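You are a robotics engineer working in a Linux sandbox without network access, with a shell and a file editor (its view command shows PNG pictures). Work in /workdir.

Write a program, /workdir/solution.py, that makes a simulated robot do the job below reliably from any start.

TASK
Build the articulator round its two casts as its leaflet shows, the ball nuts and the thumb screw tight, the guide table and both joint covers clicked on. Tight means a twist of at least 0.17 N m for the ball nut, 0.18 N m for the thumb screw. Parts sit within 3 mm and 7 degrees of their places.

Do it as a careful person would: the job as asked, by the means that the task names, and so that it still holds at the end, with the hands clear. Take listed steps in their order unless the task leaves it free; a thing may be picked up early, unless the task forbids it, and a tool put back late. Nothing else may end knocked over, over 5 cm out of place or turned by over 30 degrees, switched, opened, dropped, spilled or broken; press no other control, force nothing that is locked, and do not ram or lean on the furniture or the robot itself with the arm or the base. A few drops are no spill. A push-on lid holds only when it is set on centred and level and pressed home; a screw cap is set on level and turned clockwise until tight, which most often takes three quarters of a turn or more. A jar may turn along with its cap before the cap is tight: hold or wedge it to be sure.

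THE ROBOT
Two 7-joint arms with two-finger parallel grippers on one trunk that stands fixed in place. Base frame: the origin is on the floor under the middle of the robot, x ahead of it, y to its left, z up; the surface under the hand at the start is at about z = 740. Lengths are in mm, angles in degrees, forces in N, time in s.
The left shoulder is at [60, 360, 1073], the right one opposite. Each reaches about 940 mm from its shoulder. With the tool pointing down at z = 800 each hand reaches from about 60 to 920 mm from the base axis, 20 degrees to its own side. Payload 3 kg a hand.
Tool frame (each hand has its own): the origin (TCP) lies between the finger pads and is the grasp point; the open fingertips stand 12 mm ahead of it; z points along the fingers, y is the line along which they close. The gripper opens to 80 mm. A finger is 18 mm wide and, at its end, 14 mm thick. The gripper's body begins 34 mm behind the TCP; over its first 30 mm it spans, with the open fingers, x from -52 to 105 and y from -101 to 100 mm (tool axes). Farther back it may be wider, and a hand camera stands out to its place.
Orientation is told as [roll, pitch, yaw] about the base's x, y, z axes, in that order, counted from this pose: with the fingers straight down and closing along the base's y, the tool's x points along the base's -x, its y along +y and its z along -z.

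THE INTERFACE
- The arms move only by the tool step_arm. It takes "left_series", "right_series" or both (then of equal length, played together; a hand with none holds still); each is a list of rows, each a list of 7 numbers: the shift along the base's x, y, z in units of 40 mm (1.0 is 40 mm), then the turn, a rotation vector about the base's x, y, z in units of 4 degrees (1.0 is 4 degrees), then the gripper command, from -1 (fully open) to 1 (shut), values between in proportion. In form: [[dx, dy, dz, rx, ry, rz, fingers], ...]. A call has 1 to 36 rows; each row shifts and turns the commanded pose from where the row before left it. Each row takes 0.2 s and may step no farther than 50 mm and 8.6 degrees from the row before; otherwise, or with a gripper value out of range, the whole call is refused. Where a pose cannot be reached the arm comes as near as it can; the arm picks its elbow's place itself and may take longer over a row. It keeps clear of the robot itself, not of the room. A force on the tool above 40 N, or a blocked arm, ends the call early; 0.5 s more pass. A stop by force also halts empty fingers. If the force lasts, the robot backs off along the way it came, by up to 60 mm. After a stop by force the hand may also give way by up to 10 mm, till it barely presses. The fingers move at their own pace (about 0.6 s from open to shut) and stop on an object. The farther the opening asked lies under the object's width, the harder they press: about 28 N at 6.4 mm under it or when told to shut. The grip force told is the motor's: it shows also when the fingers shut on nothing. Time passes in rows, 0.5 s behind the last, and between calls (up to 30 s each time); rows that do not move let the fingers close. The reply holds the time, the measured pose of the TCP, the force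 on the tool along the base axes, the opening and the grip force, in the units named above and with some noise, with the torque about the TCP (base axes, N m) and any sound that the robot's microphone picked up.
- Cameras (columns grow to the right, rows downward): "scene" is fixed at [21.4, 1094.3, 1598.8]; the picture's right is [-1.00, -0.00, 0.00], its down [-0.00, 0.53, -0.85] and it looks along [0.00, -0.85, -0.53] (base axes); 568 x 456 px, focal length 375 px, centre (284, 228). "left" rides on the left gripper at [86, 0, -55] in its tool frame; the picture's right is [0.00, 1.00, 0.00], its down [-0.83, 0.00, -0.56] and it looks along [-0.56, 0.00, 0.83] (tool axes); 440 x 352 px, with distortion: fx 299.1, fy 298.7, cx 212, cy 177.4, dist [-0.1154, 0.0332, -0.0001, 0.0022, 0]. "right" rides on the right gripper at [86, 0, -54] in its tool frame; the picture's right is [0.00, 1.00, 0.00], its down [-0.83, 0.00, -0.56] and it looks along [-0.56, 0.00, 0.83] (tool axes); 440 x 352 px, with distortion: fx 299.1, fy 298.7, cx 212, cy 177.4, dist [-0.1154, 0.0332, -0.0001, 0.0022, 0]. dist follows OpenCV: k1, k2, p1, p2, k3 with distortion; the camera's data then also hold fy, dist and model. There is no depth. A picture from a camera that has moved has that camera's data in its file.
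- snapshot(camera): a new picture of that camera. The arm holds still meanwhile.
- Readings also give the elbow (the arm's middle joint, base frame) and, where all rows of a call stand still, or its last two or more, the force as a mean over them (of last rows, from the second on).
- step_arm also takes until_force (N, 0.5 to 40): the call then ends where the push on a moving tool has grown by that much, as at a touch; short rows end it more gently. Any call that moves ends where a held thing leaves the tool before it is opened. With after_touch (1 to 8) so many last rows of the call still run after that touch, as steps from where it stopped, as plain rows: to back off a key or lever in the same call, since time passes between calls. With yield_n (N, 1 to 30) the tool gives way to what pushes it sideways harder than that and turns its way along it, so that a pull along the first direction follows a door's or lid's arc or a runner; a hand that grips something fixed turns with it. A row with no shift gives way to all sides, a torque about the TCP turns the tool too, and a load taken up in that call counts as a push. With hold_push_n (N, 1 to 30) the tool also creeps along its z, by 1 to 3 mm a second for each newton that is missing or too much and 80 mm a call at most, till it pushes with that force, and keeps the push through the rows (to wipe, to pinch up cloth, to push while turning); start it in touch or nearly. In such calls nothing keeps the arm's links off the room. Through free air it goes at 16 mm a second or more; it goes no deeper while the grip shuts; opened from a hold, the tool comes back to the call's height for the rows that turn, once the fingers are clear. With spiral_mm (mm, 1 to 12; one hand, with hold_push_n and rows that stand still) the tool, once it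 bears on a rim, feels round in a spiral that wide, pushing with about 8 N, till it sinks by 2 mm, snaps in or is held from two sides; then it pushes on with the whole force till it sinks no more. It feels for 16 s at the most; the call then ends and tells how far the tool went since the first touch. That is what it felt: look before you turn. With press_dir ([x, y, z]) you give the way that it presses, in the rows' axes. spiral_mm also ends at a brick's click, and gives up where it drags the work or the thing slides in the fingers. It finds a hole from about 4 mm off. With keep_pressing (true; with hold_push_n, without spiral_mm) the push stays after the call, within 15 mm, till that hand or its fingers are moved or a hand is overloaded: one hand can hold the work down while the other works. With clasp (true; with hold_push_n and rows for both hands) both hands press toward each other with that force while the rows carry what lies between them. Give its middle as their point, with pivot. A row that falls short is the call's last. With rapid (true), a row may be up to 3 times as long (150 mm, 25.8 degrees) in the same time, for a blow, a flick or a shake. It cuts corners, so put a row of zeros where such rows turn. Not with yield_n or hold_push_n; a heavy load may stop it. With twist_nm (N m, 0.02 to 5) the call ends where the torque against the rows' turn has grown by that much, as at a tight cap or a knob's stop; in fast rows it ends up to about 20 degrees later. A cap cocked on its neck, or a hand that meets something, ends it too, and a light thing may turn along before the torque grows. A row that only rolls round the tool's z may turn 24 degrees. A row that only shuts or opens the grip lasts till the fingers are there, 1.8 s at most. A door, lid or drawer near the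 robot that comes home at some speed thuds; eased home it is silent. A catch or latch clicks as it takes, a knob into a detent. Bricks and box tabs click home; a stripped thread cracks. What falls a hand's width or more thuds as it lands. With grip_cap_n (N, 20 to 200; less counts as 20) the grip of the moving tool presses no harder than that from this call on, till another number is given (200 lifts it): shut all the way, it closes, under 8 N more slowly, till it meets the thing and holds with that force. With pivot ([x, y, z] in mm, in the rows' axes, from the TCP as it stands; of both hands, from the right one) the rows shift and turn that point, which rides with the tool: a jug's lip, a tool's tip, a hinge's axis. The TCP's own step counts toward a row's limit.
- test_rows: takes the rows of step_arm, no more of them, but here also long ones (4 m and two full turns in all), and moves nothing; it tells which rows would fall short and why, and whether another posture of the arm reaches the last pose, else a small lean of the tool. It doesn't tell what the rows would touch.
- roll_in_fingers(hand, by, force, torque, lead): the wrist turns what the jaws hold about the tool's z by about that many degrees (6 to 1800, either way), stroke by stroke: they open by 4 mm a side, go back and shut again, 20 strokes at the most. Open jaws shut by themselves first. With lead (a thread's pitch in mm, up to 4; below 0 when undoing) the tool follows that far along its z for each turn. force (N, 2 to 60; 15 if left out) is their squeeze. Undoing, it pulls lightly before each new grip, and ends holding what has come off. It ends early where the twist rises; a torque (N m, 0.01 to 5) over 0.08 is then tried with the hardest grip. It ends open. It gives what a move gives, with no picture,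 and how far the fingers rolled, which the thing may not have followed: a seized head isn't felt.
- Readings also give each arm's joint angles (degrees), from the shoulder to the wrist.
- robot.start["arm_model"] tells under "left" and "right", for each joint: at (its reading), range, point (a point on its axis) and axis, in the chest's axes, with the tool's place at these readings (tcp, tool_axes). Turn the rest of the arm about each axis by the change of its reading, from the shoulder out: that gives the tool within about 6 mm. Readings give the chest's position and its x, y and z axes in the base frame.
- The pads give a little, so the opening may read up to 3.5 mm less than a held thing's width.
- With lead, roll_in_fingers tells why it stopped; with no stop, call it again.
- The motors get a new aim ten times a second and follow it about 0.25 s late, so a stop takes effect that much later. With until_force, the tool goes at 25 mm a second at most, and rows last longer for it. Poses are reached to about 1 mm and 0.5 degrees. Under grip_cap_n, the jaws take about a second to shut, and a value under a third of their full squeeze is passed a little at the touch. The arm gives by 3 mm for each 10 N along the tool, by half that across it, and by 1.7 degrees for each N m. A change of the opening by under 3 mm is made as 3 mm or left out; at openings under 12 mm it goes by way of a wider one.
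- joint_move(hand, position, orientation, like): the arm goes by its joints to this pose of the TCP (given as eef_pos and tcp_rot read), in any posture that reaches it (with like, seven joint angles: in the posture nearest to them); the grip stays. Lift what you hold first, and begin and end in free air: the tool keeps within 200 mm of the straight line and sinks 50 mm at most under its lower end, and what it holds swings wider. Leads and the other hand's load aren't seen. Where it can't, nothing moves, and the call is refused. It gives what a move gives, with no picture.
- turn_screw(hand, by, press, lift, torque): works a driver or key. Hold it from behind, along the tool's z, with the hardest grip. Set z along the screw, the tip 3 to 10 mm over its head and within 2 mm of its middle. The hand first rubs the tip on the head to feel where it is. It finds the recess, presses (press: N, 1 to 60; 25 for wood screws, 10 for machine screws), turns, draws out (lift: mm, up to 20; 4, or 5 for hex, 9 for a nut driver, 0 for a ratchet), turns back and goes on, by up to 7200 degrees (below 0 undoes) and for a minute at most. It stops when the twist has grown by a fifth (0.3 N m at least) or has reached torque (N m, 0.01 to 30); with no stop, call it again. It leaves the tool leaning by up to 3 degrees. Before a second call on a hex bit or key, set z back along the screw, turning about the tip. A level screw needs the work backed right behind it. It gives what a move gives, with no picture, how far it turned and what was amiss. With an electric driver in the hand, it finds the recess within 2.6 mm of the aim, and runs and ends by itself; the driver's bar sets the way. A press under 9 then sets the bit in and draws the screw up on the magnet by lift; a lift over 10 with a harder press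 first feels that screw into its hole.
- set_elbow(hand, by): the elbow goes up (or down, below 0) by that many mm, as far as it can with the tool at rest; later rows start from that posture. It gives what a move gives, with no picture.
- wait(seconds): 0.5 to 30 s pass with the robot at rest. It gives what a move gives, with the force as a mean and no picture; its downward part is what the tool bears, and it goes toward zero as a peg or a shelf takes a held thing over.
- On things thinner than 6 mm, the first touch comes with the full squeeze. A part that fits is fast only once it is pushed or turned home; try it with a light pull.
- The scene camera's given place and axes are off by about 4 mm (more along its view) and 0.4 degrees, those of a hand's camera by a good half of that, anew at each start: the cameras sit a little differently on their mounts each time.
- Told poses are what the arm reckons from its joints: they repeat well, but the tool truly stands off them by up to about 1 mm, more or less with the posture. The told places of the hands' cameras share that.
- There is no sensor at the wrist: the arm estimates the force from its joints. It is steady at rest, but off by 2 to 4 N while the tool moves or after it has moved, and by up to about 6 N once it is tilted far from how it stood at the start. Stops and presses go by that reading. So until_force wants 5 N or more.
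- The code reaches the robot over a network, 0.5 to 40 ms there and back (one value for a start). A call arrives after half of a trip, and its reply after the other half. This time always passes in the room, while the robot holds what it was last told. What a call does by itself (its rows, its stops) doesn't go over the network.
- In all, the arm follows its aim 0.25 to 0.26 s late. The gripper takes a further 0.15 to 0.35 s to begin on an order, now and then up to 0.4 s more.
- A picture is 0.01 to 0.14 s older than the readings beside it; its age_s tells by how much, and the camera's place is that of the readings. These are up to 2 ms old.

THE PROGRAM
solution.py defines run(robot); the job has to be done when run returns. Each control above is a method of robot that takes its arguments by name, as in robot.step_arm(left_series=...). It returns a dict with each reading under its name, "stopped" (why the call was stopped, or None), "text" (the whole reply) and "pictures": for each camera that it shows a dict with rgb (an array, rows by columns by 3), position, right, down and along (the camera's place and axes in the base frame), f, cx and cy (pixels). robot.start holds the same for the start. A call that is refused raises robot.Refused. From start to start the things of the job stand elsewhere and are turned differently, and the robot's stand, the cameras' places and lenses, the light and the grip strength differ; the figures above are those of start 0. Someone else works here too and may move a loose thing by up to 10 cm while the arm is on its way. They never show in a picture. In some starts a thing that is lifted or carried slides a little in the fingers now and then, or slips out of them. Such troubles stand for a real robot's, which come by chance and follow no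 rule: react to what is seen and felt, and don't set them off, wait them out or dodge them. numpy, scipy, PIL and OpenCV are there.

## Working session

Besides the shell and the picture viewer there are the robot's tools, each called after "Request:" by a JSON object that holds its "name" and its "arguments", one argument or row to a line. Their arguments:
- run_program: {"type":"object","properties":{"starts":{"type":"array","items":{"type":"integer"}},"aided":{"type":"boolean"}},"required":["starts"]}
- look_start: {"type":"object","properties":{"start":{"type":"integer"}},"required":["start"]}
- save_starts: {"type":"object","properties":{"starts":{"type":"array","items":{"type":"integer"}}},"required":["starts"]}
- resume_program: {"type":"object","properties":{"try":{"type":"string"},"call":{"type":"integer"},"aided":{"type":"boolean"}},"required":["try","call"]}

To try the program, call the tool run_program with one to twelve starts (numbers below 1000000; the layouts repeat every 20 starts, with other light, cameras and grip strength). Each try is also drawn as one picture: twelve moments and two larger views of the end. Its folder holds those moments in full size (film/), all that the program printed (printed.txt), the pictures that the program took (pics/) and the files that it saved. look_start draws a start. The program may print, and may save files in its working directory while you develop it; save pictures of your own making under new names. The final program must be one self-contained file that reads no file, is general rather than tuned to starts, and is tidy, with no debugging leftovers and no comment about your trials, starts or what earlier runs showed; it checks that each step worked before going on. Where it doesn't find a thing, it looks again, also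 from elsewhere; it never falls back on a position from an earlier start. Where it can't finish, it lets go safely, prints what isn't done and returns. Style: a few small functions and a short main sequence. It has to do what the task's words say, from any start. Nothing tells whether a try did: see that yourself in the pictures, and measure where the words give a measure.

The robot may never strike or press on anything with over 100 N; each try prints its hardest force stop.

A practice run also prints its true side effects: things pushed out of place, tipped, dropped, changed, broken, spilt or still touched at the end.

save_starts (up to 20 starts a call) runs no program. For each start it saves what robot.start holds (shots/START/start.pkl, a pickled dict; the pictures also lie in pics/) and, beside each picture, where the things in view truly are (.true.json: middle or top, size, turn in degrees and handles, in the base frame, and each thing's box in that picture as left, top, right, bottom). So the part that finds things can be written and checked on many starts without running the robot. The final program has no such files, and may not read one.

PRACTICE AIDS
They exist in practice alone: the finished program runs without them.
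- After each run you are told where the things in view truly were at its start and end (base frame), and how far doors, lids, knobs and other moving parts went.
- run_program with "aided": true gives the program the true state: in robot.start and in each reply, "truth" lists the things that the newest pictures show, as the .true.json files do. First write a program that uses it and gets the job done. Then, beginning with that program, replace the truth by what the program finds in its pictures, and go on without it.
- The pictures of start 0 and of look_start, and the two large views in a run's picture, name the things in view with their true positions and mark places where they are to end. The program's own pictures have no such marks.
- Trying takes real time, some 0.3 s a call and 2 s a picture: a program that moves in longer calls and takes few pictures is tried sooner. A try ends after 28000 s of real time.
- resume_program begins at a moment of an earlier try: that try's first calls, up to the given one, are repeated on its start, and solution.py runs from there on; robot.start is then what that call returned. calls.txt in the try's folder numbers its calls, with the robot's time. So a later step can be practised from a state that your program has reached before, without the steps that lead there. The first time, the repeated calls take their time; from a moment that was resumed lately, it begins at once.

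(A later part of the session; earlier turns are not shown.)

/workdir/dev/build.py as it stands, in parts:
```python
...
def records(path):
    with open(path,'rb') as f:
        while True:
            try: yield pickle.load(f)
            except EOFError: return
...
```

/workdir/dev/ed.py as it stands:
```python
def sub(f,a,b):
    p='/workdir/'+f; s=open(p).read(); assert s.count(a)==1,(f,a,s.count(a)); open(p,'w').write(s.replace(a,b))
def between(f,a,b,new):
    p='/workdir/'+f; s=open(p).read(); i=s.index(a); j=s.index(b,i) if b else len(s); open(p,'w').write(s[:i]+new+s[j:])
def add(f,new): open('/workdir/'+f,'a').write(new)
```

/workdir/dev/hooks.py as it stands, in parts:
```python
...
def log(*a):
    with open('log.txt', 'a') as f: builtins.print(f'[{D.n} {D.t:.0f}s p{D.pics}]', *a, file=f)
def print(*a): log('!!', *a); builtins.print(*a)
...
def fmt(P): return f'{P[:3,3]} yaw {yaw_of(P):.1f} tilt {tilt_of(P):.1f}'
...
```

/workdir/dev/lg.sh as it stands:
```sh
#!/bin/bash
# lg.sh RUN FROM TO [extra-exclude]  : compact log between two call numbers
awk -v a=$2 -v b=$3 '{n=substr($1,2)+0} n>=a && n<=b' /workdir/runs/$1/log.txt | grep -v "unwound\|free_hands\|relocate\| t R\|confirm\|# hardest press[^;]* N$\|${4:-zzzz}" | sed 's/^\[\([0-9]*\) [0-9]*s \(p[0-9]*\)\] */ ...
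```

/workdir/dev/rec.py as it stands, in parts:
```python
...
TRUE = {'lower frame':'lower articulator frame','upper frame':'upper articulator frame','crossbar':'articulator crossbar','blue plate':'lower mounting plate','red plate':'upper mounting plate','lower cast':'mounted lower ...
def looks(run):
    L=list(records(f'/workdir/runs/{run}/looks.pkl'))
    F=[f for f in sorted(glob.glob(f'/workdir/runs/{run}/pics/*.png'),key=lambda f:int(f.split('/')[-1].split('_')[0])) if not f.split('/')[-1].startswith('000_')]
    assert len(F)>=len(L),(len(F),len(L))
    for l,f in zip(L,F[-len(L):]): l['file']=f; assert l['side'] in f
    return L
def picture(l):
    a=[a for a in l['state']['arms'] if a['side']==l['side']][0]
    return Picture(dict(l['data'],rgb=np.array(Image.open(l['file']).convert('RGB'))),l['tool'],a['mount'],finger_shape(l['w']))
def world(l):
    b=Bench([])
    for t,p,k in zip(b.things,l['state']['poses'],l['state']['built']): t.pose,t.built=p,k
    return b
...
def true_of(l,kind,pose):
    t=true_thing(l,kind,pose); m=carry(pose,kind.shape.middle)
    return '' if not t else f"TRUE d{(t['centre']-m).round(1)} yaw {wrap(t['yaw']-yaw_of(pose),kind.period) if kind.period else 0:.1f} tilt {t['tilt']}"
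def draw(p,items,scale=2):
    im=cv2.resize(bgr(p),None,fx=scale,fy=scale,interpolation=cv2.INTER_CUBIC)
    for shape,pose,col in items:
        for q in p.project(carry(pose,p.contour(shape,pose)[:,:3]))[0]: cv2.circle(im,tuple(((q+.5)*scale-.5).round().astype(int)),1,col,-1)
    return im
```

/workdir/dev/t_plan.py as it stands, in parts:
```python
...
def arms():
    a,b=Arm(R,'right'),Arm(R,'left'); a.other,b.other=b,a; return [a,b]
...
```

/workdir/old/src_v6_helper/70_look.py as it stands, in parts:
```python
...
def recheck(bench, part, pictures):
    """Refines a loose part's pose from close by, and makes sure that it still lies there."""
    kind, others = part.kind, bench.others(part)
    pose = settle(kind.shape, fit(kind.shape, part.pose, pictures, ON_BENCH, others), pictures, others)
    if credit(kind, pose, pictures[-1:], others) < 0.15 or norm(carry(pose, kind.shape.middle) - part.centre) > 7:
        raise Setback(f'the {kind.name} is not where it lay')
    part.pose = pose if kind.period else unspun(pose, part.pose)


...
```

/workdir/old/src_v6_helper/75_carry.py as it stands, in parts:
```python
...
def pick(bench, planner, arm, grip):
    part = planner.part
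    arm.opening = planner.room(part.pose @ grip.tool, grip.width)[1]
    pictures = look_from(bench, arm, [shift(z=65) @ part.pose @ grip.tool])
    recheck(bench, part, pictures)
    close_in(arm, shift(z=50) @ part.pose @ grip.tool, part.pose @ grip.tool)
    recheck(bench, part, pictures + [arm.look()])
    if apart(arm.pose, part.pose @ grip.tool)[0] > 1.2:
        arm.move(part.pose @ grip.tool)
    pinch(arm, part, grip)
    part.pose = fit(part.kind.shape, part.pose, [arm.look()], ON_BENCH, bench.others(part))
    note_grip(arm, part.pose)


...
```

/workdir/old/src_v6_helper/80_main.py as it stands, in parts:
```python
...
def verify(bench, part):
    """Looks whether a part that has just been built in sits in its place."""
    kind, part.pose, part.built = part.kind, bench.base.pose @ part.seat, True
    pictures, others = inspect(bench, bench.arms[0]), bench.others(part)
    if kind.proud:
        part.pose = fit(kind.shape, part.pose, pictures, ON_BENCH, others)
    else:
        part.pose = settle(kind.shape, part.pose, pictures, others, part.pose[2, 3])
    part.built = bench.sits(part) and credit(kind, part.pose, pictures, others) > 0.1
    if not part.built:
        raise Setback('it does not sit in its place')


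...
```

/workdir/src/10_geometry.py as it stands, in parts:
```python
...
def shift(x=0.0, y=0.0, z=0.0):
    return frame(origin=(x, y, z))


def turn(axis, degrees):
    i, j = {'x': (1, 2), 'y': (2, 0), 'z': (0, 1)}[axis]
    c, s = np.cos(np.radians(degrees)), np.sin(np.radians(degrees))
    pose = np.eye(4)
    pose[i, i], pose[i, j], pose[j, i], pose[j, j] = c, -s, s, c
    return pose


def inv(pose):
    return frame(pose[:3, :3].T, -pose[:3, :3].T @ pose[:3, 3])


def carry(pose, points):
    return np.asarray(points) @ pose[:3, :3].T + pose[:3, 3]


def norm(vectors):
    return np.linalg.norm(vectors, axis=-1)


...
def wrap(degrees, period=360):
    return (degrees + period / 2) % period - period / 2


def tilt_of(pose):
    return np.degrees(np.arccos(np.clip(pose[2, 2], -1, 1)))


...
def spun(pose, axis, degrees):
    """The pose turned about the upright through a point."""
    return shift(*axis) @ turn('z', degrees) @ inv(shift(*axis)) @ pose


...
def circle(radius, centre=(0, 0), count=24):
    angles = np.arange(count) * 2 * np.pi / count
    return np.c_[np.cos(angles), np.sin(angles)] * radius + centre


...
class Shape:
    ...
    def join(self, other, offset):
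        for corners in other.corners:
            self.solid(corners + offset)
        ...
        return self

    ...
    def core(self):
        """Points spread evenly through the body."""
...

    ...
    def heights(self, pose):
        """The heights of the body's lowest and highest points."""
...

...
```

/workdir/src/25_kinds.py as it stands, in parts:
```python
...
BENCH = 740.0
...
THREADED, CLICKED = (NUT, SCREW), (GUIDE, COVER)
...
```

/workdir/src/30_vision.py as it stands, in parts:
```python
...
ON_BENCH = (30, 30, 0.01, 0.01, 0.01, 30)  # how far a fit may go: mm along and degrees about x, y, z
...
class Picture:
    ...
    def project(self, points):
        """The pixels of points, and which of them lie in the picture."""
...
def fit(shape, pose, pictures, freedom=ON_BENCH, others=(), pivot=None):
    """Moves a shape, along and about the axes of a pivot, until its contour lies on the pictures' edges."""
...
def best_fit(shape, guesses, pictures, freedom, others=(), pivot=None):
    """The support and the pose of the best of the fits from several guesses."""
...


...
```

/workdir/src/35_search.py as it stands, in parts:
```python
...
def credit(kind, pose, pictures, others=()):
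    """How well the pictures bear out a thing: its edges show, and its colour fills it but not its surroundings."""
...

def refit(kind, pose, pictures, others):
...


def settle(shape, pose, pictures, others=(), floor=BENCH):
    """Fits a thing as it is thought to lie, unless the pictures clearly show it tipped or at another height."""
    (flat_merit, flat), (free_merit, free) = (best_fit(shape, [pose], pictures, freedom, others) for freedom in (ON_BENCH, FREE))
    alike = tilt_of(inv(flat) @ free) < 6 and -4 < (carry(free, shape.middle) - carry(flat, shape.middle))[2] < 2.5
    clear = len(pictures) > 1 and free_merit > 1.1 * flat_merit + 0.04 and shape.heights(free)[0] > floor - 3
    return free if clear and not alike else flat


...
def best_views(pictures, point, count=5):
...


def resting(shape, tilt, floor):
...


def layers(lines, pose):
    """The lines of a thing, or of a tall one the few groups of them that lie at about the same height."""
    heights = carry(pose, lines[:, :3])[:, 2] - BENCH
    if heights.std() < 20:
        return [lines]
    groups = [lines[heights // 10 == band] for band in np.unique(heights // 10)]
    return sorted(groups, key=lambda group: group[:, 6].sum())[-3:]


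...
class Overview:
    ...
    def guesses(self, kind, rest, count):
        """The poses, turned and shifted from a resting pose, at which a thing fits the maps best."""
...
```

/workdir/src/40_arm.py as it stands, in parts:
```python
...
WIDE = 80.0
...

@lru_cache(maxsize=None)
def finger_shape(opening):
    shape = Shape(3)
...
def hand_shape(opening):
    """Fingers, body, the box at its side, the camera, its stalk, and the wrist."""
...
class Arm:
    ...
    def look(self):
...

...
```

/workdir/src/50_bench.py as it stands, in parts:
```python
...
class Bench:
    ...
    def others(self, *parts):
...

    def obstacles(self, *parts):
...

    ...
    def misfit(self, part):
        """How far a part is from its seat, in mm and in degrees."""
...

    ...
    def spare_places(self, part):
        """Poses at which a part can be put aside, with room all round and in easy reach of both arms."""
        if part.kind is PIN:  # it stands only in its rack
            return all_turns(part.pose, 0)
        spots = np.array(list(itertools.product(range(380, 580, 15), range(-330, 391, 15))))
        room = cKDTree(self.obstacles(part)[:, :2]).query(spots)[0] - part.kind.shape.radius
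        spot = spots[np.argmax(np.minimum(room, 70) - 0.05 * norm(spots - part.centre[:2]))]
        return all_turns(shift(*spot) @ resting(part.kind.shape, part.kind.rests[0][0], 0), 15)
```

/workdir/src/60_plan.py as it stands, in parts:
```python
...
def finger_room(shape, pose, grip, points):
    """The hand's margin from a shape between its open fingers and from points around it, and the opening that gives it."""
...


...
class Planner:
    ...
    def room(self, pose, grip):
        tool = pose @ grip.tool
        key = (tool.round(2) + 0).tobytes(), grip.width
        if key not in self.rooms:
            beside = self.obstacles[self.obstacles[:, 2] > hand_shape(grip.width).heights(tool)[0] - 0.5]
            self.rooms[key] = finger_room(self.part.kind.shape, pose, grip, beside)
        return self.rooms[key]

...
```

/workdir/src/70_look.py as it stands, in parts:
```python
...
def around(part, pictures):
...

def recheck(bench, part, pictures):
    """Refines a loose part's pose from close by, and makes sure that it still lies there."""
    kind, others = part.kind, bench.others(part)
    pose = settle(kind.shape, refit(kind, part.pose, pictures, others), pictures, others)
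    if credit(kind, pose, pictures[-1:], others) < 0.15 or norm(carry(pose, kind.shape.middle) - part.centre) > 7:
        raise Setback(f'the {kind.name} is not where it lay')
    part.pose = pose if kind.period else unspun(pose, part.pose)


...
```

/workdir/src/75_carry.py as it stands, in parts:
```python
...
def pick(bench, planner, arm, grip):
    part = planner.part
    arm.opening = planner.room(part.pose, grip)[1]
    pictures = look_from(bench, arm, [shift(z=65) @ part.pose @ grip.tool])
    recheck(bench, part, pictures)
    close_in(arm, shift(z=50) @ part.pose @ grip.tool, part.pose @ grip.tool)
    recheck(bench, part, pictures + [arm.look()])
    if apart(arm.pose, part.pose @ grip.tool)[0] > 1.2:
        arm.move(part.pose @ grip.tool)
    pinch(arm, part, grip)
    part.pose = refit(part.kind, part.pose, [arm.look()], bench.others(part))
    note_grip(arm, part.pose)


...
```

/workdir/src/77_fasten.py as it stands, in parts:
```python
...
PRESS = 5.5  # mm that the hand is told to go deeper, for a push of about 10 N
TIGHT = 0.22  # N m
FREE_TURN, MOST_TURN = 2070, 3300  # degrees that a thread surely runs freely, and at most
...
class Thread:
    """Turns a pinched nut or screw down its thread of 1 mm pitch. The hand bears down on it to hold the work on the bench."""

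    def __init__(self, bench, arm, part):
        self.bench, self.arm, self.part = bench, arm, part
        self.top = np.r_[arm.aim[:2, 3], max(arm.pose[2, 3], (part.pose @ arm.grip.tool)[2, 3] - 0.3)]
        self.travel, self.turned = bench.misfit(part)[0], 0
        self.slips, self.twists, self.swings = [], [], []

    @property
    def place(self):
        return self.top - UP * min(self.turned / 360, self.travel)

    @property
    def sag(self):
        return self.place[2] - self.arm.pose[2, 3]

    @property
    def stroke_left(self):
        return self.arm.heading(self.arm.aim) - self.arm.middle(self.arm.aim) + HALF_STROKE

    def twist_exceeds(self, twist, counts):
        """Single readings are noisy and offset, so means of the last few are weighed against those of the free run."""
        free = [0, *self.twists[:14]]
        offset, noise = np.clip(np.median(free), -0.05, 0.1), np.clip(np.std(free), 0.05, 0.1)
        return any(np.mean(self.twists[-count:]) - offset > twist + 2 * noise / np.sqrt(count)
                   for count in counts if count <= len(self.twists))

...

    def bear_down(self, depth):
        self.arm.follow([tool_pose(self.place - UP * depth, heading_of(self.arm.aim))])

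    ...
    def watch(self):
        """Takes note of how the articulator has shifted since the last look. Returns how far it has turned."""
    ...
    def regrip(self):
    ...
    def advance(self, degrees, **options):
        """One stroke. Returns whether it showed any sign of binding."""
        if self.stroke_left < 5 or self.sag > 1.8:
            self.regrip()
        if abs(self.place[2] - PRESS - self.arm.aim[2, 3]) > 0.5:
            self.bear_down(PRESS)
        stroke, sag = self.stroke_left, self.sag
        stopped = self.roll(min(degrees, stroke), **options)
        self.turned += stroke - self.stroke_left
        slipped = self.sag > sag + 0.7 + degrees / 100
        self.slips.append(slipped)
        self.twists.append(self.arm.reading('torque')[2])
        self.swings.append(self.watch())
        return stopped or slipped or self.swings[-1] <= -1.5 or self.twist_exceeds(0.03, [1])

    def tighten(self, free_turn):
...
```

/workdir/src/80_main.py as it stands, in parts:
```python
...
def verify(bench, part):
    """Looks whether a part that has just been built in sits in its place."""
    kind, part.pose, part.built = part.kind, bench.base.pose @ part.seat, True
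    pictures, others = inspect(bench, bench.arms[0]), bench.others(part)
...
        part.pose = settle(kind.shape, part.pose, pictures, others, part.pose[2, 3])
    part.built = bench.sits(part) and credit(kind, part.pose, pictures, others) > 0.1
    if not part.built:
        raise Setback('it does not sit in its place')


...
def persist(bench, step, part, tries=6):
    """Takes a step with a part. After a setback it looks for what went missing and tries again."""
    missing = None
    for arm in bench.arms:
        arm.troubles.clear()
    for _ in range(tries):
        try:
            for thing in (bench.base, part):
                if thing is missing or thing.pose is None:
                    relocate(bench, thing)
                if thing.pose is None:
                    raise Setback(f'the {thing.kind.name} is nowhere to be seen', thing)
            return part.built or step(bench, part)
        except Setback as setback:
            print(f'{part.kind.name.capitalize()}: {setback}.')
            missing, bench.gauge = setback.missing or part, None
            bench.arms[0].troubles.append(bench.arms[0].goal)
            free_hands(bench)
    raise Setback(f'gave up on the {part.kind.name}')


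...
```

```bash
cd /workdir; export OMP_NUM_THREADS=1; python3 - <<'E'
exec(open('/workdir/dev/ed.py').read())
between('src/35_search.py','def refit(','def settle(','''def refit(kind, pose, pictures, others):
    """Fits a thing, also from guesses shifted and turned around its pose, since its outline may partly match at a wrong one."""
    def best(guesses):
        return best_fit(kind.shape, guesses, pictures, ON_BENCH, others)
    plain_merit, plain = best([pose])
    pose = best([plain, *(shift(*offset) @ pose for offset in circle(3, count=6))])[1]
    yaws = np.arange(-2, 3) * min(480 / kind.shape.radius, 15) if kind.period or abs(pose[2, 2]) < 0.99 else [0]
    merit, pose = best([spun(pose, carry(pose, kind.shape.middle), yaw) for yaw in yaws])
    return pose if merit > 1.08 * plain_merit else plain


''')
sub('src/70_look.py','fit(kind.shape, part.pose, pictures, ON_BENCH, others), pictures, others)','refit(kind, part.pose, pictures, others), pictures, others)')
sub('src/75_carry.py','fit(part.kind.shape, part.pose, [arm.look()], ON_BENCH, bench.others(part))','refit(part.kind, part.pose, [arm.look()], bench.others(part))')
sub('src/80_main.py','''    if kind.proud:
        part.pose = fit(kind.shape, part.pose, pictures, ON_BENCH, others)
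    else:
''','''    part.pose = refit(kind, part.pose, pictures, others)
    if not kind.proud:
''')
E
cat > dev/t_tw.py <<'E'
"""Torque readings of every thread against the true angle."""
exec(open('/workdir/dev/rec.py').read())
import re
def threads(run):
    L=list(records(f'/workdir/runs/{run}/looks.pkl')); tw={int(m[1])-1:(int(m[2]),float(m[3]),'slip' in m[4],float(m[5]),float(m[6]),float(m[7])) for m in re.finditer(r'p(\d+)\]\s+t (\d+) (-?[\d.]+)(\S*) sw (\S+) z(\S+) F(\S+)',open(f'/workdir/runs/{run}/log.txt').read())}
    for part in (11,12,15):
        M=[l for l in L if l['part']==part and ('advance' in l['tag'] or 'set_down' in l['tag'])]; out=[]; y0=None; lag=0
        for l in M:
            t=min([t for t in l['truth'] if t['name']==('thumb screw' if part==15 else 'ball nut')],key=lambda t:norm(l['tool'][:3,3]-t['centre']),default=None)
            f=[t for t in l['truth'] if t['name']==(TRUE['red plate'] if part==15 else TRUE['lower frame'])]
            rel=f[0]['yaw']-t['yaw'] if t and f else np.nan
            if 'set_down' in l['tag']: y0=rel; out=[]; continue
            if l['i'] not in tw or y0 is None: continue
            n=tw[l['i']][0]; a=n-lag+wrap(rel-y0-n+lag); lag=n-a if a==a else lag; out.append((a,*tw[l['i']]))
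        if out: yield part,np.array(out)   # true, turned, twist, slip, swing, z, F
if __name__=='__main__':
  for run in sys.argv[1:]:
    for part,X in threads(run):
        long=X[X[:,1]<2060]; fine=X[(X[:,1]>=2060)&(X[:,1]<2145)]; end=X[X[:,1]>=2145][:14]
        print(run[9:],part,'long %.2f±%.2f fine %.2f±%.2f |'%(long[:,2].mean(),long[:,2].std(),fine[:,2].mean(),fine[:,2].std()),' '.join(f'{r[0]-2100:.0f}:{100*r[2]:.0f}'+'s'*int(r[3])+('w%.0f'%-r[4])*bool(r[4]<-1.4) for r in end))
E
python3 dev/t_tw.py $(ls runs | grep "^03[45]") 2>/dev/null
```

```text
120 11 long 0.01±0.07 fine 0.09±0.09 | 53:-5 64:18 73:46 75:45w4
120 12 long 0.07±0.07 fine 0.05±0.05 | 52:17 58:14 59:20 64:32 70:40
120 15 long 0.04±0.09 fine 0.04±0.07 | 46:23 53:11 60:16 72:17 84:42 91:41
121 11 long -0.07±0.07 fine -0.02±0.06 | 52:1 64:11 75:19 81:23 83:20 83:14 84:2 84:-1 84:4 84:-8s 84:4 84:-20 84:-6s 84:-6
121 12 long -0.08±0.07 fine -0.06±0.05 | 54:-2 65:9 71:9s 71:16 72:7s 72:-2s
121 15 long -0.10±0.07 fine -0.14±0.04 | 45:-15 58:-1 69:0 81:21 88:28
122 11 long -0.03±0.06 fine -0.03±0.10 | 54:22s 54:13 54:3s 54:-16s
122 12 long -0.06±0.07 fine -0.06±0.07 | 52:3 63:26 68:31
122 15 long -0.04±0.06 fine -0.02±0.04 | 47:-6 57:8 69:9 81:23 82:18 84:30
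123 11 long 0.12±0.08 fine 0.00±0.05 | 39:-4 51:2 63:17 72:41 73:36w4 74:33w7
123 12 long 0.03±0.11 fine 0.09±0.07 | 55:17 66:36 70:36w2 71:27w7
123 15 long 0.12±0.06 fine 0.04±0.07 | 50:7 61:21 73:2 83:43 87:49
125 11 long -0.09±0.06 fine -0.09±0.10 | 65:43
125 12 long -0.04±0.06 fine -0.04±0.14 | 57:3 67:26 73:33 74:29w6 74:6w7
125 15 long -0.15±0.09 fine -0.07±0.06 | 47:-15 58:14 70:16 77:18 84:13 90:17 96:43
127 11 long -0.02±0.06 fine 0.01±0.05 | 62:13 68:16 75:39
127 12 long 0.00±0.05 fine 0.02±0.05 | 56:-2 68:26 75:15 80:12w2 84:13w3 91:10 97:13w2 100:4w4
127 15 long -0.13±0.09 fine -0.16±0.07 | 49:-12 60:1 71:6 83:24 89:28 96:21 101:20 104:30
133 11 long 0.02±0.03 fine 0.03±0.04 | 51:9 62:26 68:34
133 12 long -0.01±0.06 fine -0.04±0.05 | 63:19 69:24 72:25 73:27
133 15 long -0.01±0.06 fine -0.02±0.04 | 47:5 58:5 69:18 76:22 82:40
24 11 long 0.03±0.07 fine 0.03±0.10 | 61:29 68:41
24 12 long 0.04±0.08 fine -0.01±0.05 | 36:12 47:6 59:13 68:37 70:32w5
24 15 long -0.06±0.05 fine -0.08±0.05 | 48:1 60:2 71:15 77:13 80:24 85:28
134 11 long 0.05±0.09 fine 0.13±0.08 | 60:38 67:46
135 11 long 0.01±0.09 fine -0.03±0.07 | 63:2 70:26 70:17 70:4s 70:16s 70:12s
138 11 long 0.07±0.09 fine 0.00±0.08 | 46:5 58:33 64:31 69:55
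138 12 long 0.17±0.07 fine 0.15±0.07 | 38:12 51:17 62:42 67:73
138 15 long 0.01±0.07 fine -0.00±0.08 | 48:14 60:1 72:24 78:19 85:24 91:40 95:22 96:29 97:44
141 11 long -0.20±0.06 fine -0.17±0.07 | 43:-19 55:-12 66:14 72:16 73:21 73:9 73:-7 73:-10s 73:-18 73:9 73:-4w10 73:0s 73:6s
141 12 long -0.22±0.09 fine -0.22±0.10 | 67:2 74:5 74:-3s 74:-11s 75:-29s
141 15 long -0.25±0.07 fine -0.20±0.09 | 54:-24 65:7 77:-9 89:15 99:19 101:9s 101:20 103:14 104:10 105:16 106:14 107:20 108:11 108:15
```

```bash
cd /workdir; export OMP_NUM_THREADS=1; python3 - <<'E'
exec(open('/workdir/dev/ed.py').read())
f='src/77_fasten.py'
sub(f,"self.travel, self.turned = bench.misfit(part)[0], 0","self.travel, self.turned, self.drags = bench.misfit(part)[0], 0, 0")
sub(f,"np.clip(np.median(free), -0.05, 0.1)","np.clip(np.median(free) + 0.01, -0.3, 0.15)")
between(f,"    @property\n    def tight","    def bear_down",'''    @property
    def dragging(self):
        return len(self.swings) > 1 and max(self.swings[-2:]) <= -1.5 and sum(self.swings[-2:]) <= -7

    @property
    def tight(self):
        """It takes more than the wanted twist to make the fingers slip, or to drag the articulator along from a fresh grip."""
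        dragged = self.drags > 2 or self.dragging and self.twist_exceeds(0.12, [4])
        return dragged or sum(self.slips[-20:]) > 2 or self.twist_exceeds(TIGHT, range(2, 13))

''')
sub(f,'''        if self.stroke_left < 5 or self.sag > 1.8:
            self.regrip()
        if abs(self.place[2] - PRESS - self.arm.aim[2, 3]) > 0.5:
            self.bear_down(PRESS)
''','''        if self.stroke_left < 5 or self.sag > MOST_SAG or self.dragging:
            self.regrip()
        depth = PRESS + 1.5 * bool(self.drags)
        if abs(self.place[2] - depth - self.arm.aim[2, 3]) > 0.5:
            self.bear_down(depth)
''')
sub(f,"slipped = self.sag > sag + 0.7 + degrees / 100","slipped = self.sag > sag + 0.7 + degrees / 100 or degrees < 20 and self.sag > MOST_SAG")
sub(f,"        self.swings.append(self.watch())\n","        self.swings.append(self.watch())\n        self.drags += self.dragging\n")
sub(f,"TIGHT = 0.22","MOST_SAG = 1.8  # mm that the fingers may slide down what they turn\nTIGHT = 0.22")
E
cat > /tmp/t.py <<'E'
import sys; sys.path.insert(0,'dev')
from t_tw import *
import os
out=[]
for run in sorted(os.listdir('runs')):
  if run[:3] in('034','035'):
    for part,X in threads(run):
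        t=Thread.__new__(Thread); t.slips,t.twists,t.swings,t.drags=[],[],[],0
        for r in X:
            t.slips.append(r[3]); t.twists.append(r[2]); t.swings.append(r[4]); t.drags+=t.dragging
            if t.tight: break
        out.append(f"{run[9:]}/{part}:{r[0]-2100:.0f}"+'?'*(not t.tight))
print(*out)
E
python3 /tmp/t.py 2>/dev/null; for k in "ball nut" "thumb screw" "pillar" "incisal pin" "joint cover" "crossbar" "upper frame" "guide"; do echo -n "$k: "; awk -v k="$k" '/====/{on=index($0,k)} on && /verify/{printf "%s ", substr($5,3)}' runs/03[45]*/log.txt | tr ' ' '\n' | sort | tr '\n' ' '; echo; done
```

```text
120/11:75 120/12:70 120/15:91 121/11:87 121/12:72 121/15:88 122/11:54 122/12:68? 122/15:84? 123/11:74 123/12:71 123/15:87 125/11:65 125/12:74 125/15:96 127/11:75? 127/12:100? 127/15:89 133/11:68? 133/12:73? 133/15:82 24/11:68 24/12:70? 24/15:85 134/11:67 135/11:70 138/11:69 138/12:67 138/15:97 141/11:73 141/12:75 141/15:99
ball nut: .25 .26 .30 .31 .31 .33 .34 .34 .38 .38 .41 .45 .48 .50 .51 .51 .53 .53 .54 .55 .55 .55 
thumb screw: .40 .41 .43 .49 .52 .52 .53 .53 .55 .55 .60 
pillar: .42 .43 .43 .49 .49 .50 .50 .52 .53 .53 .54 .54 .54 .55 .55 .55 .55 .55 .55 .55 .57 .58 .58 .58 .58 .58 .58 .59 .59 .60 .61 .63 .63 .64 .66 
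incisal pin: .50 .53 .54 .54 .56 .58 .58 .58 .58 .59 
joint cover: .37 .43 .44 .44 .47 .47 .48 .48 .49 .50 .50 .51 .51 .52 .53 .54 .57 .57 
crossbar: .42 .51 .51 .53 .54 .55 .57 .57 .58 .58 .60 .60 .62 .62 .63 .63 .64 
upper frame: .50 .51 .54 .56 .56 .56 .59 .59 .66 
guide: .49 .58 .60 .60 .60 .65 .65 .66 .66 .67 .70 .70 .70 .71 .71 .71 .71 .74 .75 
```

```bash
cd /workdir; grep -n "====" runs/035_start134/log.txt | tail -2; bash dev/lg.sh 035_start134 30 2000 " t [0-9]\|frame \|steady\|helper" | awk '/====/{on=index($0,"ball nut")} on' | cut -c1-150 | head -90
```

```text
109:[233 458s p84] ==== ball nut real 753
598:[716 871s p286] ==== ball nut real 2637
38 p18 ==== ball nut real 357
38 p18 put_aside
38 p18 pick right lean -5 at [-0.6 -0.6 15.] room 10.0 45
41 p19 recheck1 c0.56 [808.6 -70.3 740.] yaw -2.8 tilt 0.0 TRUE d[0.4 0.3 0.3] yaw 0 tilt 0
43 p20 recheck2 c0.46 [808.7 -70.3 740.] yaw -2.8 tilt 0.0 TRUE d[0.3 0.3 0.3] yaw 0 tilt 0
45 p21 picked w 23.5 44.2 off [0.9 -0. -0.2] yaw 0.0 tilt 0.0
47 p22 regard 0.62 was 0.32 d [-0.1 -0. -0.7] [-0. -0. -0.] ADOPTED w 23.1 TRUE d[0.4 1.1 -0.] yaw 0 tilt 0
49 p22 down [0. -0.3 0.5] F [-0.1 -0.8 1.]
233 p84 ==== ball nut real 753
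233 p84 pick left lean 0 at [0. 0. 15.] room 10.0 45
235 p85 recheck1 c0.51 [424.4 -75.3 740.] yaw 30.0 tilt 0.0 TRUE d[-0.4 1.3 0.3] yaw 0 tilt 0
237 p86 recheck2 c0.42 [424.3 -75.4 740.] yaw 30.0 tilt 0.0 TRUE d[-0.3 1.4 0.3] yaw 0 tilt 0
239 p87 picked w 23.8 44.5 off [-0.1 0. 0.2] yaw 0.0 tilt 0.0
241 p88 regard 0.56 was 0.57 d [0. -0. -0.1] [-0. -0. 0.] w 23.8 TRUE d[-0.3 0.7 0.8] yaw 0 tilt 0
243 p88 down [0.3 -0.1 -0.3] F [-0.3 -2.9 0.8]
246 p88 # the right forearm leant on something, up to 22 N
247 p88 # the right forearm leant on something, up to 44 N hardest press of base, trunk or arm so far: 43 N stopped in row 4 (right hand): the arm was
250 p88 !! Ball nut: stopped in row 4 (right hand): the arm was blocked (forearm on something outside)
267 p94 find ball nut 0.45 [736.1 23.4 840.1] yaw -9.9 tilt 0.0
271 p96 pick right lean 0 at [0. 0. 15.] room 10.0 45
273 p97 recheck1 c0.57 [735.9 22.5 840.1] yaw -9.9 tilt 0.0 TRUE d[0.1 0.5 -0.8] yaw 0 tilt 0
275 p98 recheck2 c0.49 [735.8 22.3 840.1] yaw -9.9 tilt 0.0 TRUE d[0.2 0.7 -0.8] yaw 0 tilt 0
277 p99 picked w 23.5 44.2 off [-0.2 -0. -0.] yaw 0.0 tilt 0.0
716 p286 verify c0.26 [0.2 -0.1 -0.] yaw -8.8 tilt 0.0 TRUE d[-1. 0.8 0.3] yaw 0 tilt 0
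716 p286 ==== ball nut real 2637
716 p286 put_aside
716 p286 pick left lean -5 at [-0.8 0.2 15.] room 10.0 45
720 p287 recheck1 c0.50 [844.9 201.5 740.] yaw -5.5 tilt 0.0 TRUE d[-0.9 0.5 0.3] yaw 0 tilt 0
722 p288 recheck2 c0.39 [845. 201.5 740.] yaw -5.5 tilt 0.0 TRUE d[-1. 0.5 0.3] yaw 0 tilt 0
724 p289 picked w 23.5 43.7 off [0.3 -0. 0.6] yaw 0.0 tilt 0.0
726 p290 regard 0.48 was 0.43 d [-0. -0. -0.2] [-0. -0. 0.] w 23.5 TRUE d[-0.3 0.6 0.6] yaw 0 tilt 0
728 p290 down [-0. -1.3 -0.4] F [-1.4 1.6 1.4]
731 p290 !! Ball nut: no hand can get at it.
748 p296 find ball nut 0.50 [575.2 299.9 740.] yaw 0.3 tilt 0.0
752 p298 put_aside
752 p298 pick left lean 0 at [-0. -0. 15.] room 10.0 45
754 p299 recheck1 c0.40 [574.7 299.9 740.] yaw 0.3 tilt 0.0 TRUE d[0.3 0.1 0.3] yaw 0 tilt 0
756 p300 recheck2 c0.30 [574.8 299.7 740.] yaw 0.3 tilt 0.0 TRUE d[0.2 0.3 0.3] yaw 0 tilt 0
758 p301 picked w 23.5 44.1 off [0.5 -0. 0.2] yaw 0.0 tilt 0.0
759 p301 # hardest press of base, trunk or arm so far: 43 N stopped in row 7 (left hand): the held thing left the tool
759 p301 !! Ball nut: stopped in row 7 (left hand): the held thing left the tool
775 p307 find ball nut 0.35 [474.6 379.9 753.5] yaw -31.6 tilt 115.1
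784 p311 pick left lean 160 at [0. 3.1 -2.5] room 10.0 45
787 p312 recheck1 c0.25 [474.5 380. 753.5] yaw -34.1 tilt 115.1 TRUE d[3.8 7.2 3.5] yaw 0 tilt 90
789 p313 recheck2 c0.22 [474.3 380.1 753.5] yaw -34.9 tilt 115.1 TRUE d[4. 7.1 3.5] yaw 0 tilt 90
791 p314 picked w 22.4 44.1 off [-0.2 0. -0.8] yaw 0.0 tilt 0.0
791 p314 hand_over
794 p315 regard 0.25 was 0.25 d [0. 0. 0.1] [0. -0. -0.] w 22.4 TRUE d[0.6 7.8 -2.6] yaw 0 tilt 127
806 p318 regard 0.24 was 0.19 d [-0. 0. 3.6] [0. 0. 0.] w 24.8 TRUE d[2.6 -1.2 -6.3] yaw 0 tilt 153
808 p318 down [2.1 -0.4 1.1] F [2.9 0.7 0.3]
810 p318 # left hand out of reach: row 20 (row 20: the arm would meet the robot's body hardest press of base, trunk or arm so far: 43 N
811 p318 # left hand out of reach: row 5 (row 5: the arm would meet the robot's body hardest press of base, trunk or arm so far: 43 N
811 p318 !! Ball nut: a place was out of reach.
829 p322 find ball nut 0.55 [733.5 -74.1 849.1] yaw 41.5 tilt 127.0
838 p326 pick left lean -150 at [-0. 4.5 -1.8] room 10.0 45
841 p327 recheck1 c0.49 [733.8 -74.4 849.1] yaw 49.0 tilt 127.0 TRUE d[-0.5 -0.1 -0.] yaw 0 tilt 124
843 p328 recheck2 c0.30 [733.8 -74.4 849.1] yaw 48.3 tilt 127.0 TRUE d[-0.4 -0.1 -0.] yaw 0 tilt 124
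845 p329 picked w 22.4 44.0 off [-0.2 -0. -0.3] yaw 0.0 tilt 0.0
845 p329 hand_over
848 p330 regard 0.60 was 0.50 d [-0.3 -0. 0.6] [0. 0. 0.] w 22.4 TRUE d[-0.3 0.5 -0.2] yaw 0 tilt 72
860 p332 # left hand out of reach: row 21 (row 21: the arm would meet the robot's body hardest press of base, trunk or arm so far: 43 N
861 p332 # left hand out of reach: row 5 (row 5: the arm would meet the robot's body hardest press of base, trunk or arm so far: 43 N
861 p332 !! Ball nut: a place was out of reach.
866 p332 # heard: thud hardest press of base, trunk or arm so far: 43 N
880 p336 find ball nut 0.18 [747.1 19.5 856.4] yaw 4.8 tilt 0.0
920 p354 find articulator 0.47 [674.9 -32.1 740.] yaw -91.8 tilt 0.0
920 p354 find pillar rack 0.61 [837.6 -261.9 740.] yaw 90.5 tilt 0.0
920 p354 find incisal pin 0.40 [837.3 -309.8 744.] yaw 2.2 tilt 0.0
920 p354 find thumb screw 0.47 [736.4 216.8 765.8] yaw -135.2 tilt 93.0
920 p354 find ball nut 0.43 [512.5 -40.1 752.4] yaw -45.0 tilt 90.0
920 p354 find joint cover 0.60 [810.8 147.5 740.] yaw 7.5 tilt 0.0
920 p354 find joint cover 0.46 [532.3 -39.9 740.] yaw 6.6 tilt 0.0
929 p358 pick left lean -105 at [-2.2 9.4 3.7] room 1.8 45
933 p359 recheck1 c0.41 [513.2 -39. 752.4] yaw -42.2 tilt 90.0 TRUE d[-0.3 -0.3 -0.4] yaw 0 tilt 90
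935 p360 recheck2 c0.27 [513.2 -38.8 752.4] yaw -41.3 tilt 90.0 TRUE d[-0.4 -0.4 -0.4] yaw 0 tilt 90
938 p361 picked w 22.4 43.7 off [0.5 0. -4.1] yaw 0.0 tilt 0.0
938 p361 hand_over
940 p361 # heard: thud hardest press of base, trunk or arm so far: 43 N stopped in row 16 (left hand): the held thing left the tool
940 p361 !! Ball nut: stopped in row 16 (left hand): the held thing left the tool
958 p367 find ball nut 0.45 [400.6 188.1 752.4] yaw -93.1 tilt 90.0
964 p369 pick left lean -105 at [0. 8.7 3.7] room 10.0 45
968 p370 recheck1 c0.47 [400.3 188.9 752.4] yaw -91.1 tilt 90.0 TRUE d[-0.6 0.8 -0.4] yaw 0 tilt 90
970 p371 recheck2 c0.19 [400.4 189.1 752.4] yaw -89.9 tilt 90.0 TRUE d[-0.7 0.9 -0.4] yaw 0 tilt 90
972 p372 picked w 22.4 44.4 off [-0.7 -0. -0.3] yaw 0.0 tilt 0.0
972 p372 hand_over
975 p373 regard 0.47 was 0.24 d [1. -0. -0.3] [-0. -0. -0.] ADOPTED w 22.4 TRUE d[-0.1 -1.5 0.2] yaw 0 tilt 52
988 p376 regard 0.55 was 0.29 d [-0. -0. -0.9] [0. -0. -0.] ADOPTED w 22.4 TRUE d[-0. 0. 0.5] yaw 0 tilt 0
990 p376 down [-0.1 -0.9 0.5] F [-0.4 2.2 0.5]
994 p376 # left hand out of reach: row 2 (row 2: joint 2, 5 at its end (1 is at the shoulder) hardest press of base, trunk or arm so far: 43 N
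996 p376 !! Ball nut: a place was out of reach.
```

```bash
cd /workdir; export OMP_NUM_THREADS=1; python3 - <<'E'
exec(open('/workdir/dev/ed.py').read())
sub('src/50_bench.py','''        spot = spots[np.argmax(np.minimum(room, 70) - 0.05''','''        too_far = np.max([norm(spots - arm.shoulder[:2]) - 750 for arm in self.arms], axis=0).clip(0)
        spot = spots[np.argmax(np.minimum(room, 70) - too_far - 0.05''')
E
cat > /tmp/t.py <<'E'
exec(open('/workdir/dev/rec.py').read())
L=looks('035_start134'); P=[picture(l) for l in L[301:307]]; l=L[306]; b=world(l); part=b.things[l['part']]; k=part.kind; known=b.others(part)
print([t for m in L[301:307] for t in m['truth'] if t['name']=='ball nut' and t['centre'][1]>300][:1], part.centre)
O=around(part,P)
for tilt,floor in k.rests:
    for g in O.guesses(k,resting(k.shape,tilt,floor),5):
        c=carry(g,k.shape.middle)
        if norm(c[:2]-(474,380))>30: continue
        V=best_views(P,c); p=settle(k.shape,g,V,known); print(tilt,len(V),c,g[:3,2],'->',carry(p,k.shape.middle),p[:3,2],round(credit(k,p,V,known),2))
w=world(L[311]).things[l['part']].pose; ims=[]
for p in V[:2]+[picture(L[311]),picture(L[312])]:
    q=(p.project(w[:3,3])[0]*3).astype(int); im=np.pad(draw(p,[(k.shape,w,(0,255,0))],3),((200,200),(200,200),(0,0))); ims.append(im[q[1]:q[1]+400,q[0]+20:q[0]+380])
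cv2.imwrite('v/a.png',np.hstack(ims))
E
python3 /tmp/t.py
```

```text
[{'name': 'ball nut', 'centre': [473.0, 378.0, 752.0], 'size': [25.0, 25.0, 24.0], 'yaw': 149.0, 'tilt': 90, 'foot_top_z': [735.0, 768.0]}] [574.7 300.9 751.7]
0 2 [473.  377.  751.7] [0. 0. 1.] -> [472.84 376.82 751.7 ] [-0. -0.  1.] 0.28
0 2 [475.  387.  751.7] [0. 0. 1.] -> [476.79 385.78 751.7 ] [-0.  0.  1.] 0.11
90 2 [469.  369.  752.4] [-0.41 -0.91  0.  ] -> [468.4  366.98 752.4 ] [-0.34 -0.94  0.  ] 0.26
90 2 [475.  381.  752.4] [0.41 0.91 0.  ] -> [472.77 379.39 752.4 ] [ 0.33  0.95 -0.  ] 0.27
127 2 [469.   369.   749.24] [-0.32 -0.73 -0.6 ] -> [469.65 370.56 748.51] [-0.42 -0.8  -0.42] 0.35
127 2 [475.   381.   749.24] [ 0.32  0.73 -0.6 ] -> [474.31 378.69 749.24] [ 0.43  0.67 -0.6 ] 0.28
127 2 [475.   371.   749.24] [ 0.32 -0.73 -0.6 ] -> [474.57 370.97 749.24] [ 0.42 -0.68 -0.6 ] 0.24
```

View /workdir/v/a.png

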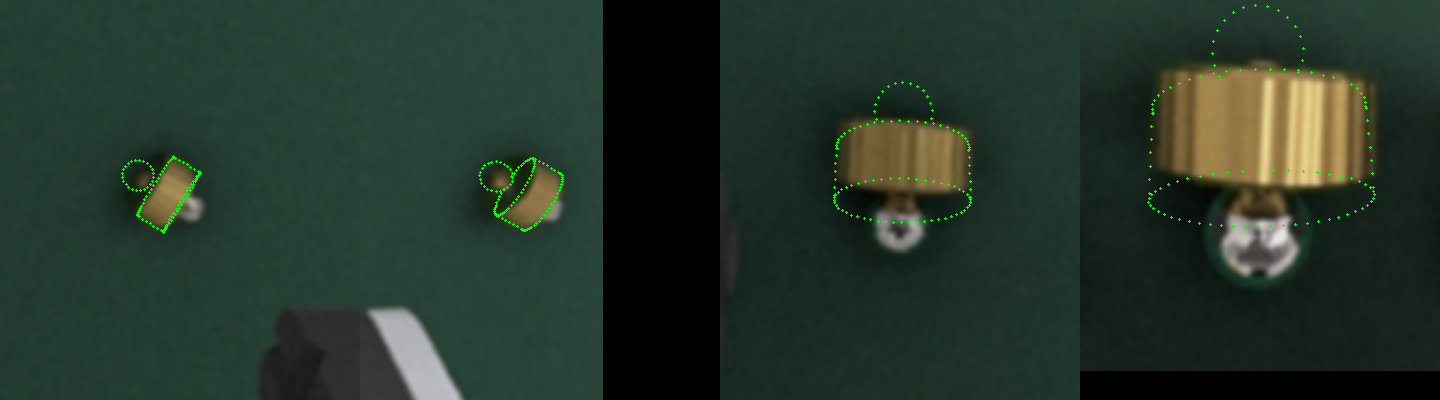

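```bash
cd /workdir; bash dev/lg.sh 035_start137 185 2000 " t [0-9]\|frame \|steady\|helper\|out of reach" | cut -c1-150 | head -40; echo; bash dev/lg.sh 035_start131 30 2000 " t [0-9]\|steady\|helper" | awk '/====/{on=index($0,"crossbar")} on' | cut -c1-150 | head -24
```

```text
191 p70 verify c0.42 [-1.1 0.6 -0.] yaw -13.3 tilt 0.0 TRUE d[-0.1 1. 0.2] yaw 0 tilt 0
191 p70 ==== pillar real 674
191 p70 pick right lean 0 at [0. 0. 64.] room 10.0 37
193 p71 recheck1 c0.37 [769.4 -373.2 766.] yaw 3.3 tilt 0.0 TRUE d[-0.4 0.2 0.2] yaw 0 tilt 0
195 p72 recheck2 c0.37 [769.4 -373.3 766.] yaw 3.3 tilt 0.0 TRUE d[-0.4 0.3 0.1] yaw 0 tilt 0
197 p73 picked w 17.3 29.0 off [0. -0. -0.3] yaw 0.0 tilt 0.0
198 p73 # heard: thud stopped in row 5 (right hand): the held thing left the tool
198 p73 !! Pillar: stopped in row 5 (right hand): the held thing left the tool
210 p77 find pillar 0.44 [632.6 -312.7 748.5] yaw 52.2 tilt 90.0
214 p79 pick left lean 125 at [0. 8.2 17.1] room 10.0 37
236 p85 find pillar 0.44 [631.9 -313.3 748.5] yaw 53.5 tilt 90.0
240 p87 pick left lean 125 at [-0. 8.2 17.1] room 10.0 37
261 p93 find pillar 0.41 [632.1 -313.2 748.5] yaw 52.3 tilt 90.0
265 p95 pick left lean 125 at [0. 8.2 17.1] room 10.0 37
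286 p101 find pillar 0.44 [632.1 -313.4 748.5] yaw 52.6 tilt 90.0
290 p103 pick left lean 125 at [0. 8.2 17.1] room 10.0 37
311 p109 find pillar 0.52 [684.6 -352.8 748.5] yaw -127.5 tilt 90.0
315 p111 put_aside
315 p111 pick right lean -50 at [-0. 8.2 23.2] room 10.0 37
318 p112 recheck1 c0.57 [684.6 -352.6 748.5] yaw -127.2 tilt 90.0 TRUE d[0.6 -0.2 0.5] yaw 0 tilt 90
320 p113 recheck2 c0.53 [684.6 -352.7 748.5] yaw -127.2 tilt 90.0 TRUE d[0.6 -0.2 0.5] yaw 0 tilt 90
322 p114 picked w 17.3 29.4 off [0.4 -0. 0.3] yaw 0.0 tilt 0.0
324 p115 regard 0.62 was 0.59 d [-0.2 0. -0.2] [0. -0. -0.] w 17.3 TRUE d[0.4 -0.1 0.2] yaw 0 tilt 180
339 p115 !! Pillar: it does not come to rest in its place.
342 p116 regard 0.62 was 0.61 d [-0.2 0. -0.1] [0. -0. -0.] w 17.3 TRUE d[0.4 -0.2 0.7] yaw 0 tilt 179
357 p116 !! Setting the pillar down: it does not come to rest in its place.
360 p116 !! Stopped: gave up on the pillar.
360 p116 !! Not done: pillar, crossbar, ball nut, ball nut, upper frame, incisal pin, thumb screw, joint cover, joint cover.
360 p116 end real 1048

321 p115 ==== crossbar real 942
327 p117 frame left 0.62 [583.6 -93.7 740.] yaw -83.1 tilt 0.0 TRUE d[-0.3 0.5 -0.] yaw 0 tilt 0
327 p117 pick left lean -15 at [32.2 0. 15.2] room 3.9 34
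329 p118 recheck1 c0.63 [674. 104.6 740.] yaw 89.9 tilt 0.0 TRUE d[-0. -0.6 0.1] yaw 0 tilt 0
331 p119 recheck2 c0.53 [673.9 104.3 740.] yaw 89.9 tilt 0.0 TRUE d[0.1 -0.3 0.1] yaw 0 tilt 0
333 p120 picked w 21.6 41.8 off [-0.4 0. -0.1] yaw -0.3 tilt 0.1
335 p121 regard 0.57 was 0.53 d [-1.1 0. 0.8] [0. -0.5 0.] w 21.6 TRUE d[0.3 -0.5 0.6] yaw 0 tilt 0
337 p121 down [0.5 -0.2 -0.3] F [-1.5 -4.9 1.7]
344 p123 frame left 0.60 [583.7 -93.3 740.] yaw -83.3 tilt 0.0 TRUE d[-0.4 0.1 -0.] yaw 0 tilt 0
344 p123 verify c0.53 [-0.5 -2. 2.6] yaw 0.6 tilt 0.9 TRUE d[0.7 -0.7 0.1] yaw 0 tilt 0
344 p123 !! Crossbar: it does not sit in its place.
361 p129 find crossbar 0.62 [643.9 -86. 823.] yaw 96.8 tilt 0.0
365 p131 frame right 0.62 [584.6 -93.2 740.] yaw -83.5 tilt 0.0 TRUE d[-1.3 0. -0.] yaw 0 tilt 0
369 p133 frame right 0.60 [585. -93. 740.] yaw -83.5 tilt 0.0 TRUE d[-1.7 -0.2 -0.] yaw 0 tilt 0
369 p133 verify c0.57 [0.2 -0.6 -0.] yaw 0.3 tilt 0.0 TRUE d[-0.6 -0.8 0.1] yaw 0 tilt 0
```

```bash
cd /workdir; export OMP_NUM_THREADS=1; python3 - <<'E'
exec(open('/workdir/dev/ed.py').read())
sub('src/60_plan.py','''            beside = self.obstacles[self.obstacles[:, 2] > hand_shape(grip.width).heights(tool)[0] - 0.5]
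            self.rooms[key] = finger_room(self.part.kind.shape, pose, grip, beside)
''','''            lowest = hand_shape(grip.width).heights(tool)[0]
            beside = self.obstacles[self.obstacles[:, 2] > lowest - 0.5]
            self.rooms[key] = finger_room(self.part.kind.shape, pose, grip, beside) if lowest > BENCH - 1 else (0, WIDE)
''')
sub('src/40_arm.py','''@lru_cache(maxsize=None)
def finger_shape''','''class Replan(Setback):
    """Nothing is missing, but a thing lies otherwise than it seemed."""


@lru_cache(maxsize=None)
def finger_shape''')
sub('src/35_search.py','def layers(','''def attitudes(kind, pose):
    """Yields the ways in which a round thing could lie where it is."""
    heart, floor = kind.shape.core.mean(0), kind.shape.heights(pose)[0] - BENCH
    for tilt in sorted({tilt for tilt, _ in kind.rests}):
        for yaw in range(0, 360, 20 if tilt % 180 else 360):
            guess = turn('z', yaw) @ resting(kind.shape, tilt, floor * (floor > 4))
            yield shift(*(carry(pose, heart) - carry(guess, heart))[:2]) @ guess


def layers(''')
sub('src/70_look.py','def recheck(','''def reconsider(bench, part, pictures):
    """Makes sure from close by that a small round part lies the way up and round that it seemed to."""
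    kind, others = part.kind, bench.others(part)

    def merit(pose):
        return credit(kind, pose, pictures, others)
    rival = max((fit(kind.shape, guess, pictures, ON_BENCH, others) for guess in attitudes(kind, part.pose)), key=merit)
    rival = refit(kind, rival, pictures, others)
    if tilt_of(inv(rival) @ part.pose) > 12 and merit(rival) > max(1.25 * merit(part.pose), 0.3):
        part.pose = rival
        raise Replan('it lies otherwise than it seemed')


def recheck(''')
sub('src/75_carry.py','''    recheck(bench, part, pictures)
''','''    recheck(bench, part, pictures)
    if part.kind in THREADED + CLICKED:
        reconsider(bench, part, pictures)
''')
sub('src/80_main.py','''            missing, bench.gauge = setback.missing or part, None
            bench.arms[0].troubles.append(bench.arms[0].goal)
''','''            if not isinstance(setback, Replan):
                missing, bench.gauge = setback.missing or part, None
                bench.arms[0].troubles.append(bench.arms[0].goal)
''')
sub('src/80_main.py','''            return part.built or step(bench, part)
''','''            missing = None
            return part.built or step(bench, part)
''')
E
cat > dev/t_att.py <<'E'
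"""reconsider() on the first looks of picks."""
exec(open('/workdir/dev/rec.py').read())
for run in sys.argv[1:]:
    L=looks(run); out=[]
    for i,l in enumerate(L[:-1]):
        if l['part']<2 or not l['tag'].endswith('pick') or L[i-1]['tag'].endswith('pick'): continue
        b=world(l); part=b.things[l['part']]; k=part.kind
        if k not in THREADED+CLICKED: continue
        P=[picture(l)]; o=b.others(part)
        try: recheck(b,part,P)
        except Setback: out.append(f'{i} {k.name} gone'); continue
        c=credit(k,part.pose,P,o); R=[fit(k.shape,g,P,ON_BENCH,o) for g in attitudes(k,part.pose)]
        r=max(credit(k,p,P,o) for p in R if tilt_of(inv(p)@part.pose)>12)
        try: reconsider(b,part,P); s=''
        except Replan: s=f' REPLAN c{credit(k,part.pose,P,o):.2f} {fmt(part.pose)} {true_of(l,k,part.pose)}'
        if s or r>0.85*c: out.append(f'{i} {k.name} {c:.2f}/{r:.2f}'+s)
    print(run,' | '.join(out),flush=True)
E
(python3 dev/t_att.py $(ls runs | grep ^034) > /tmp/a.txt & python3 dev/t_att.py $(ls runs | grep ^035) > /tmp/b.txt; wait); cat /tmp/a.txt /tmp/b.txt
```

```text
034_start120 28 guide table 0.79/0.70 | 140 thumb screw gone
034_start121 35 guide table 0.75/0.65
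034_start122 30 guide table 0.77/0.68
034_start123 
034_start125 
034_start127 26 guide table 0.79/0.73 | 100 ball nut gone | 138 thumb screw gone
034_start133 40 guide table 0.67/0.62
034_start24 28 guide table 0.76/0.67
035_start126 26 guide table 0.73/0.67
035_start128 28 guide table 0.81/0.70
035_start129 
035_start130 26 guide table 0.76/0.68
035_start131 30 guide table 0.79/0.70
035_start132 26 guide table 0.81/0.71
035_start134 32 guide table 0.78/0.70 | 311 ball nut 0.25/0.27 REPLAN c0.47 [467.8 367.7 752.4] yaw 149 tilt 90 TRUE d[-0.7  0.2 -0.4] yaw 0.0 tilt 90 | 358 ball nut 0.41/0.41 | 369 ball nut 0.47/0.49
035_start135 26 guide table 0.80/0.70
035_start137 
035_start138 26 guide table 0.76/0.65
035_start139 26 guide table 0.76/0.66
035_start141 26 guide table 0.78/0.70 | 335 thumb screw 0.32/0.32 | 365 thumb screw 0.33/0.30 | 380 thumb screw 0.35/0.30
```

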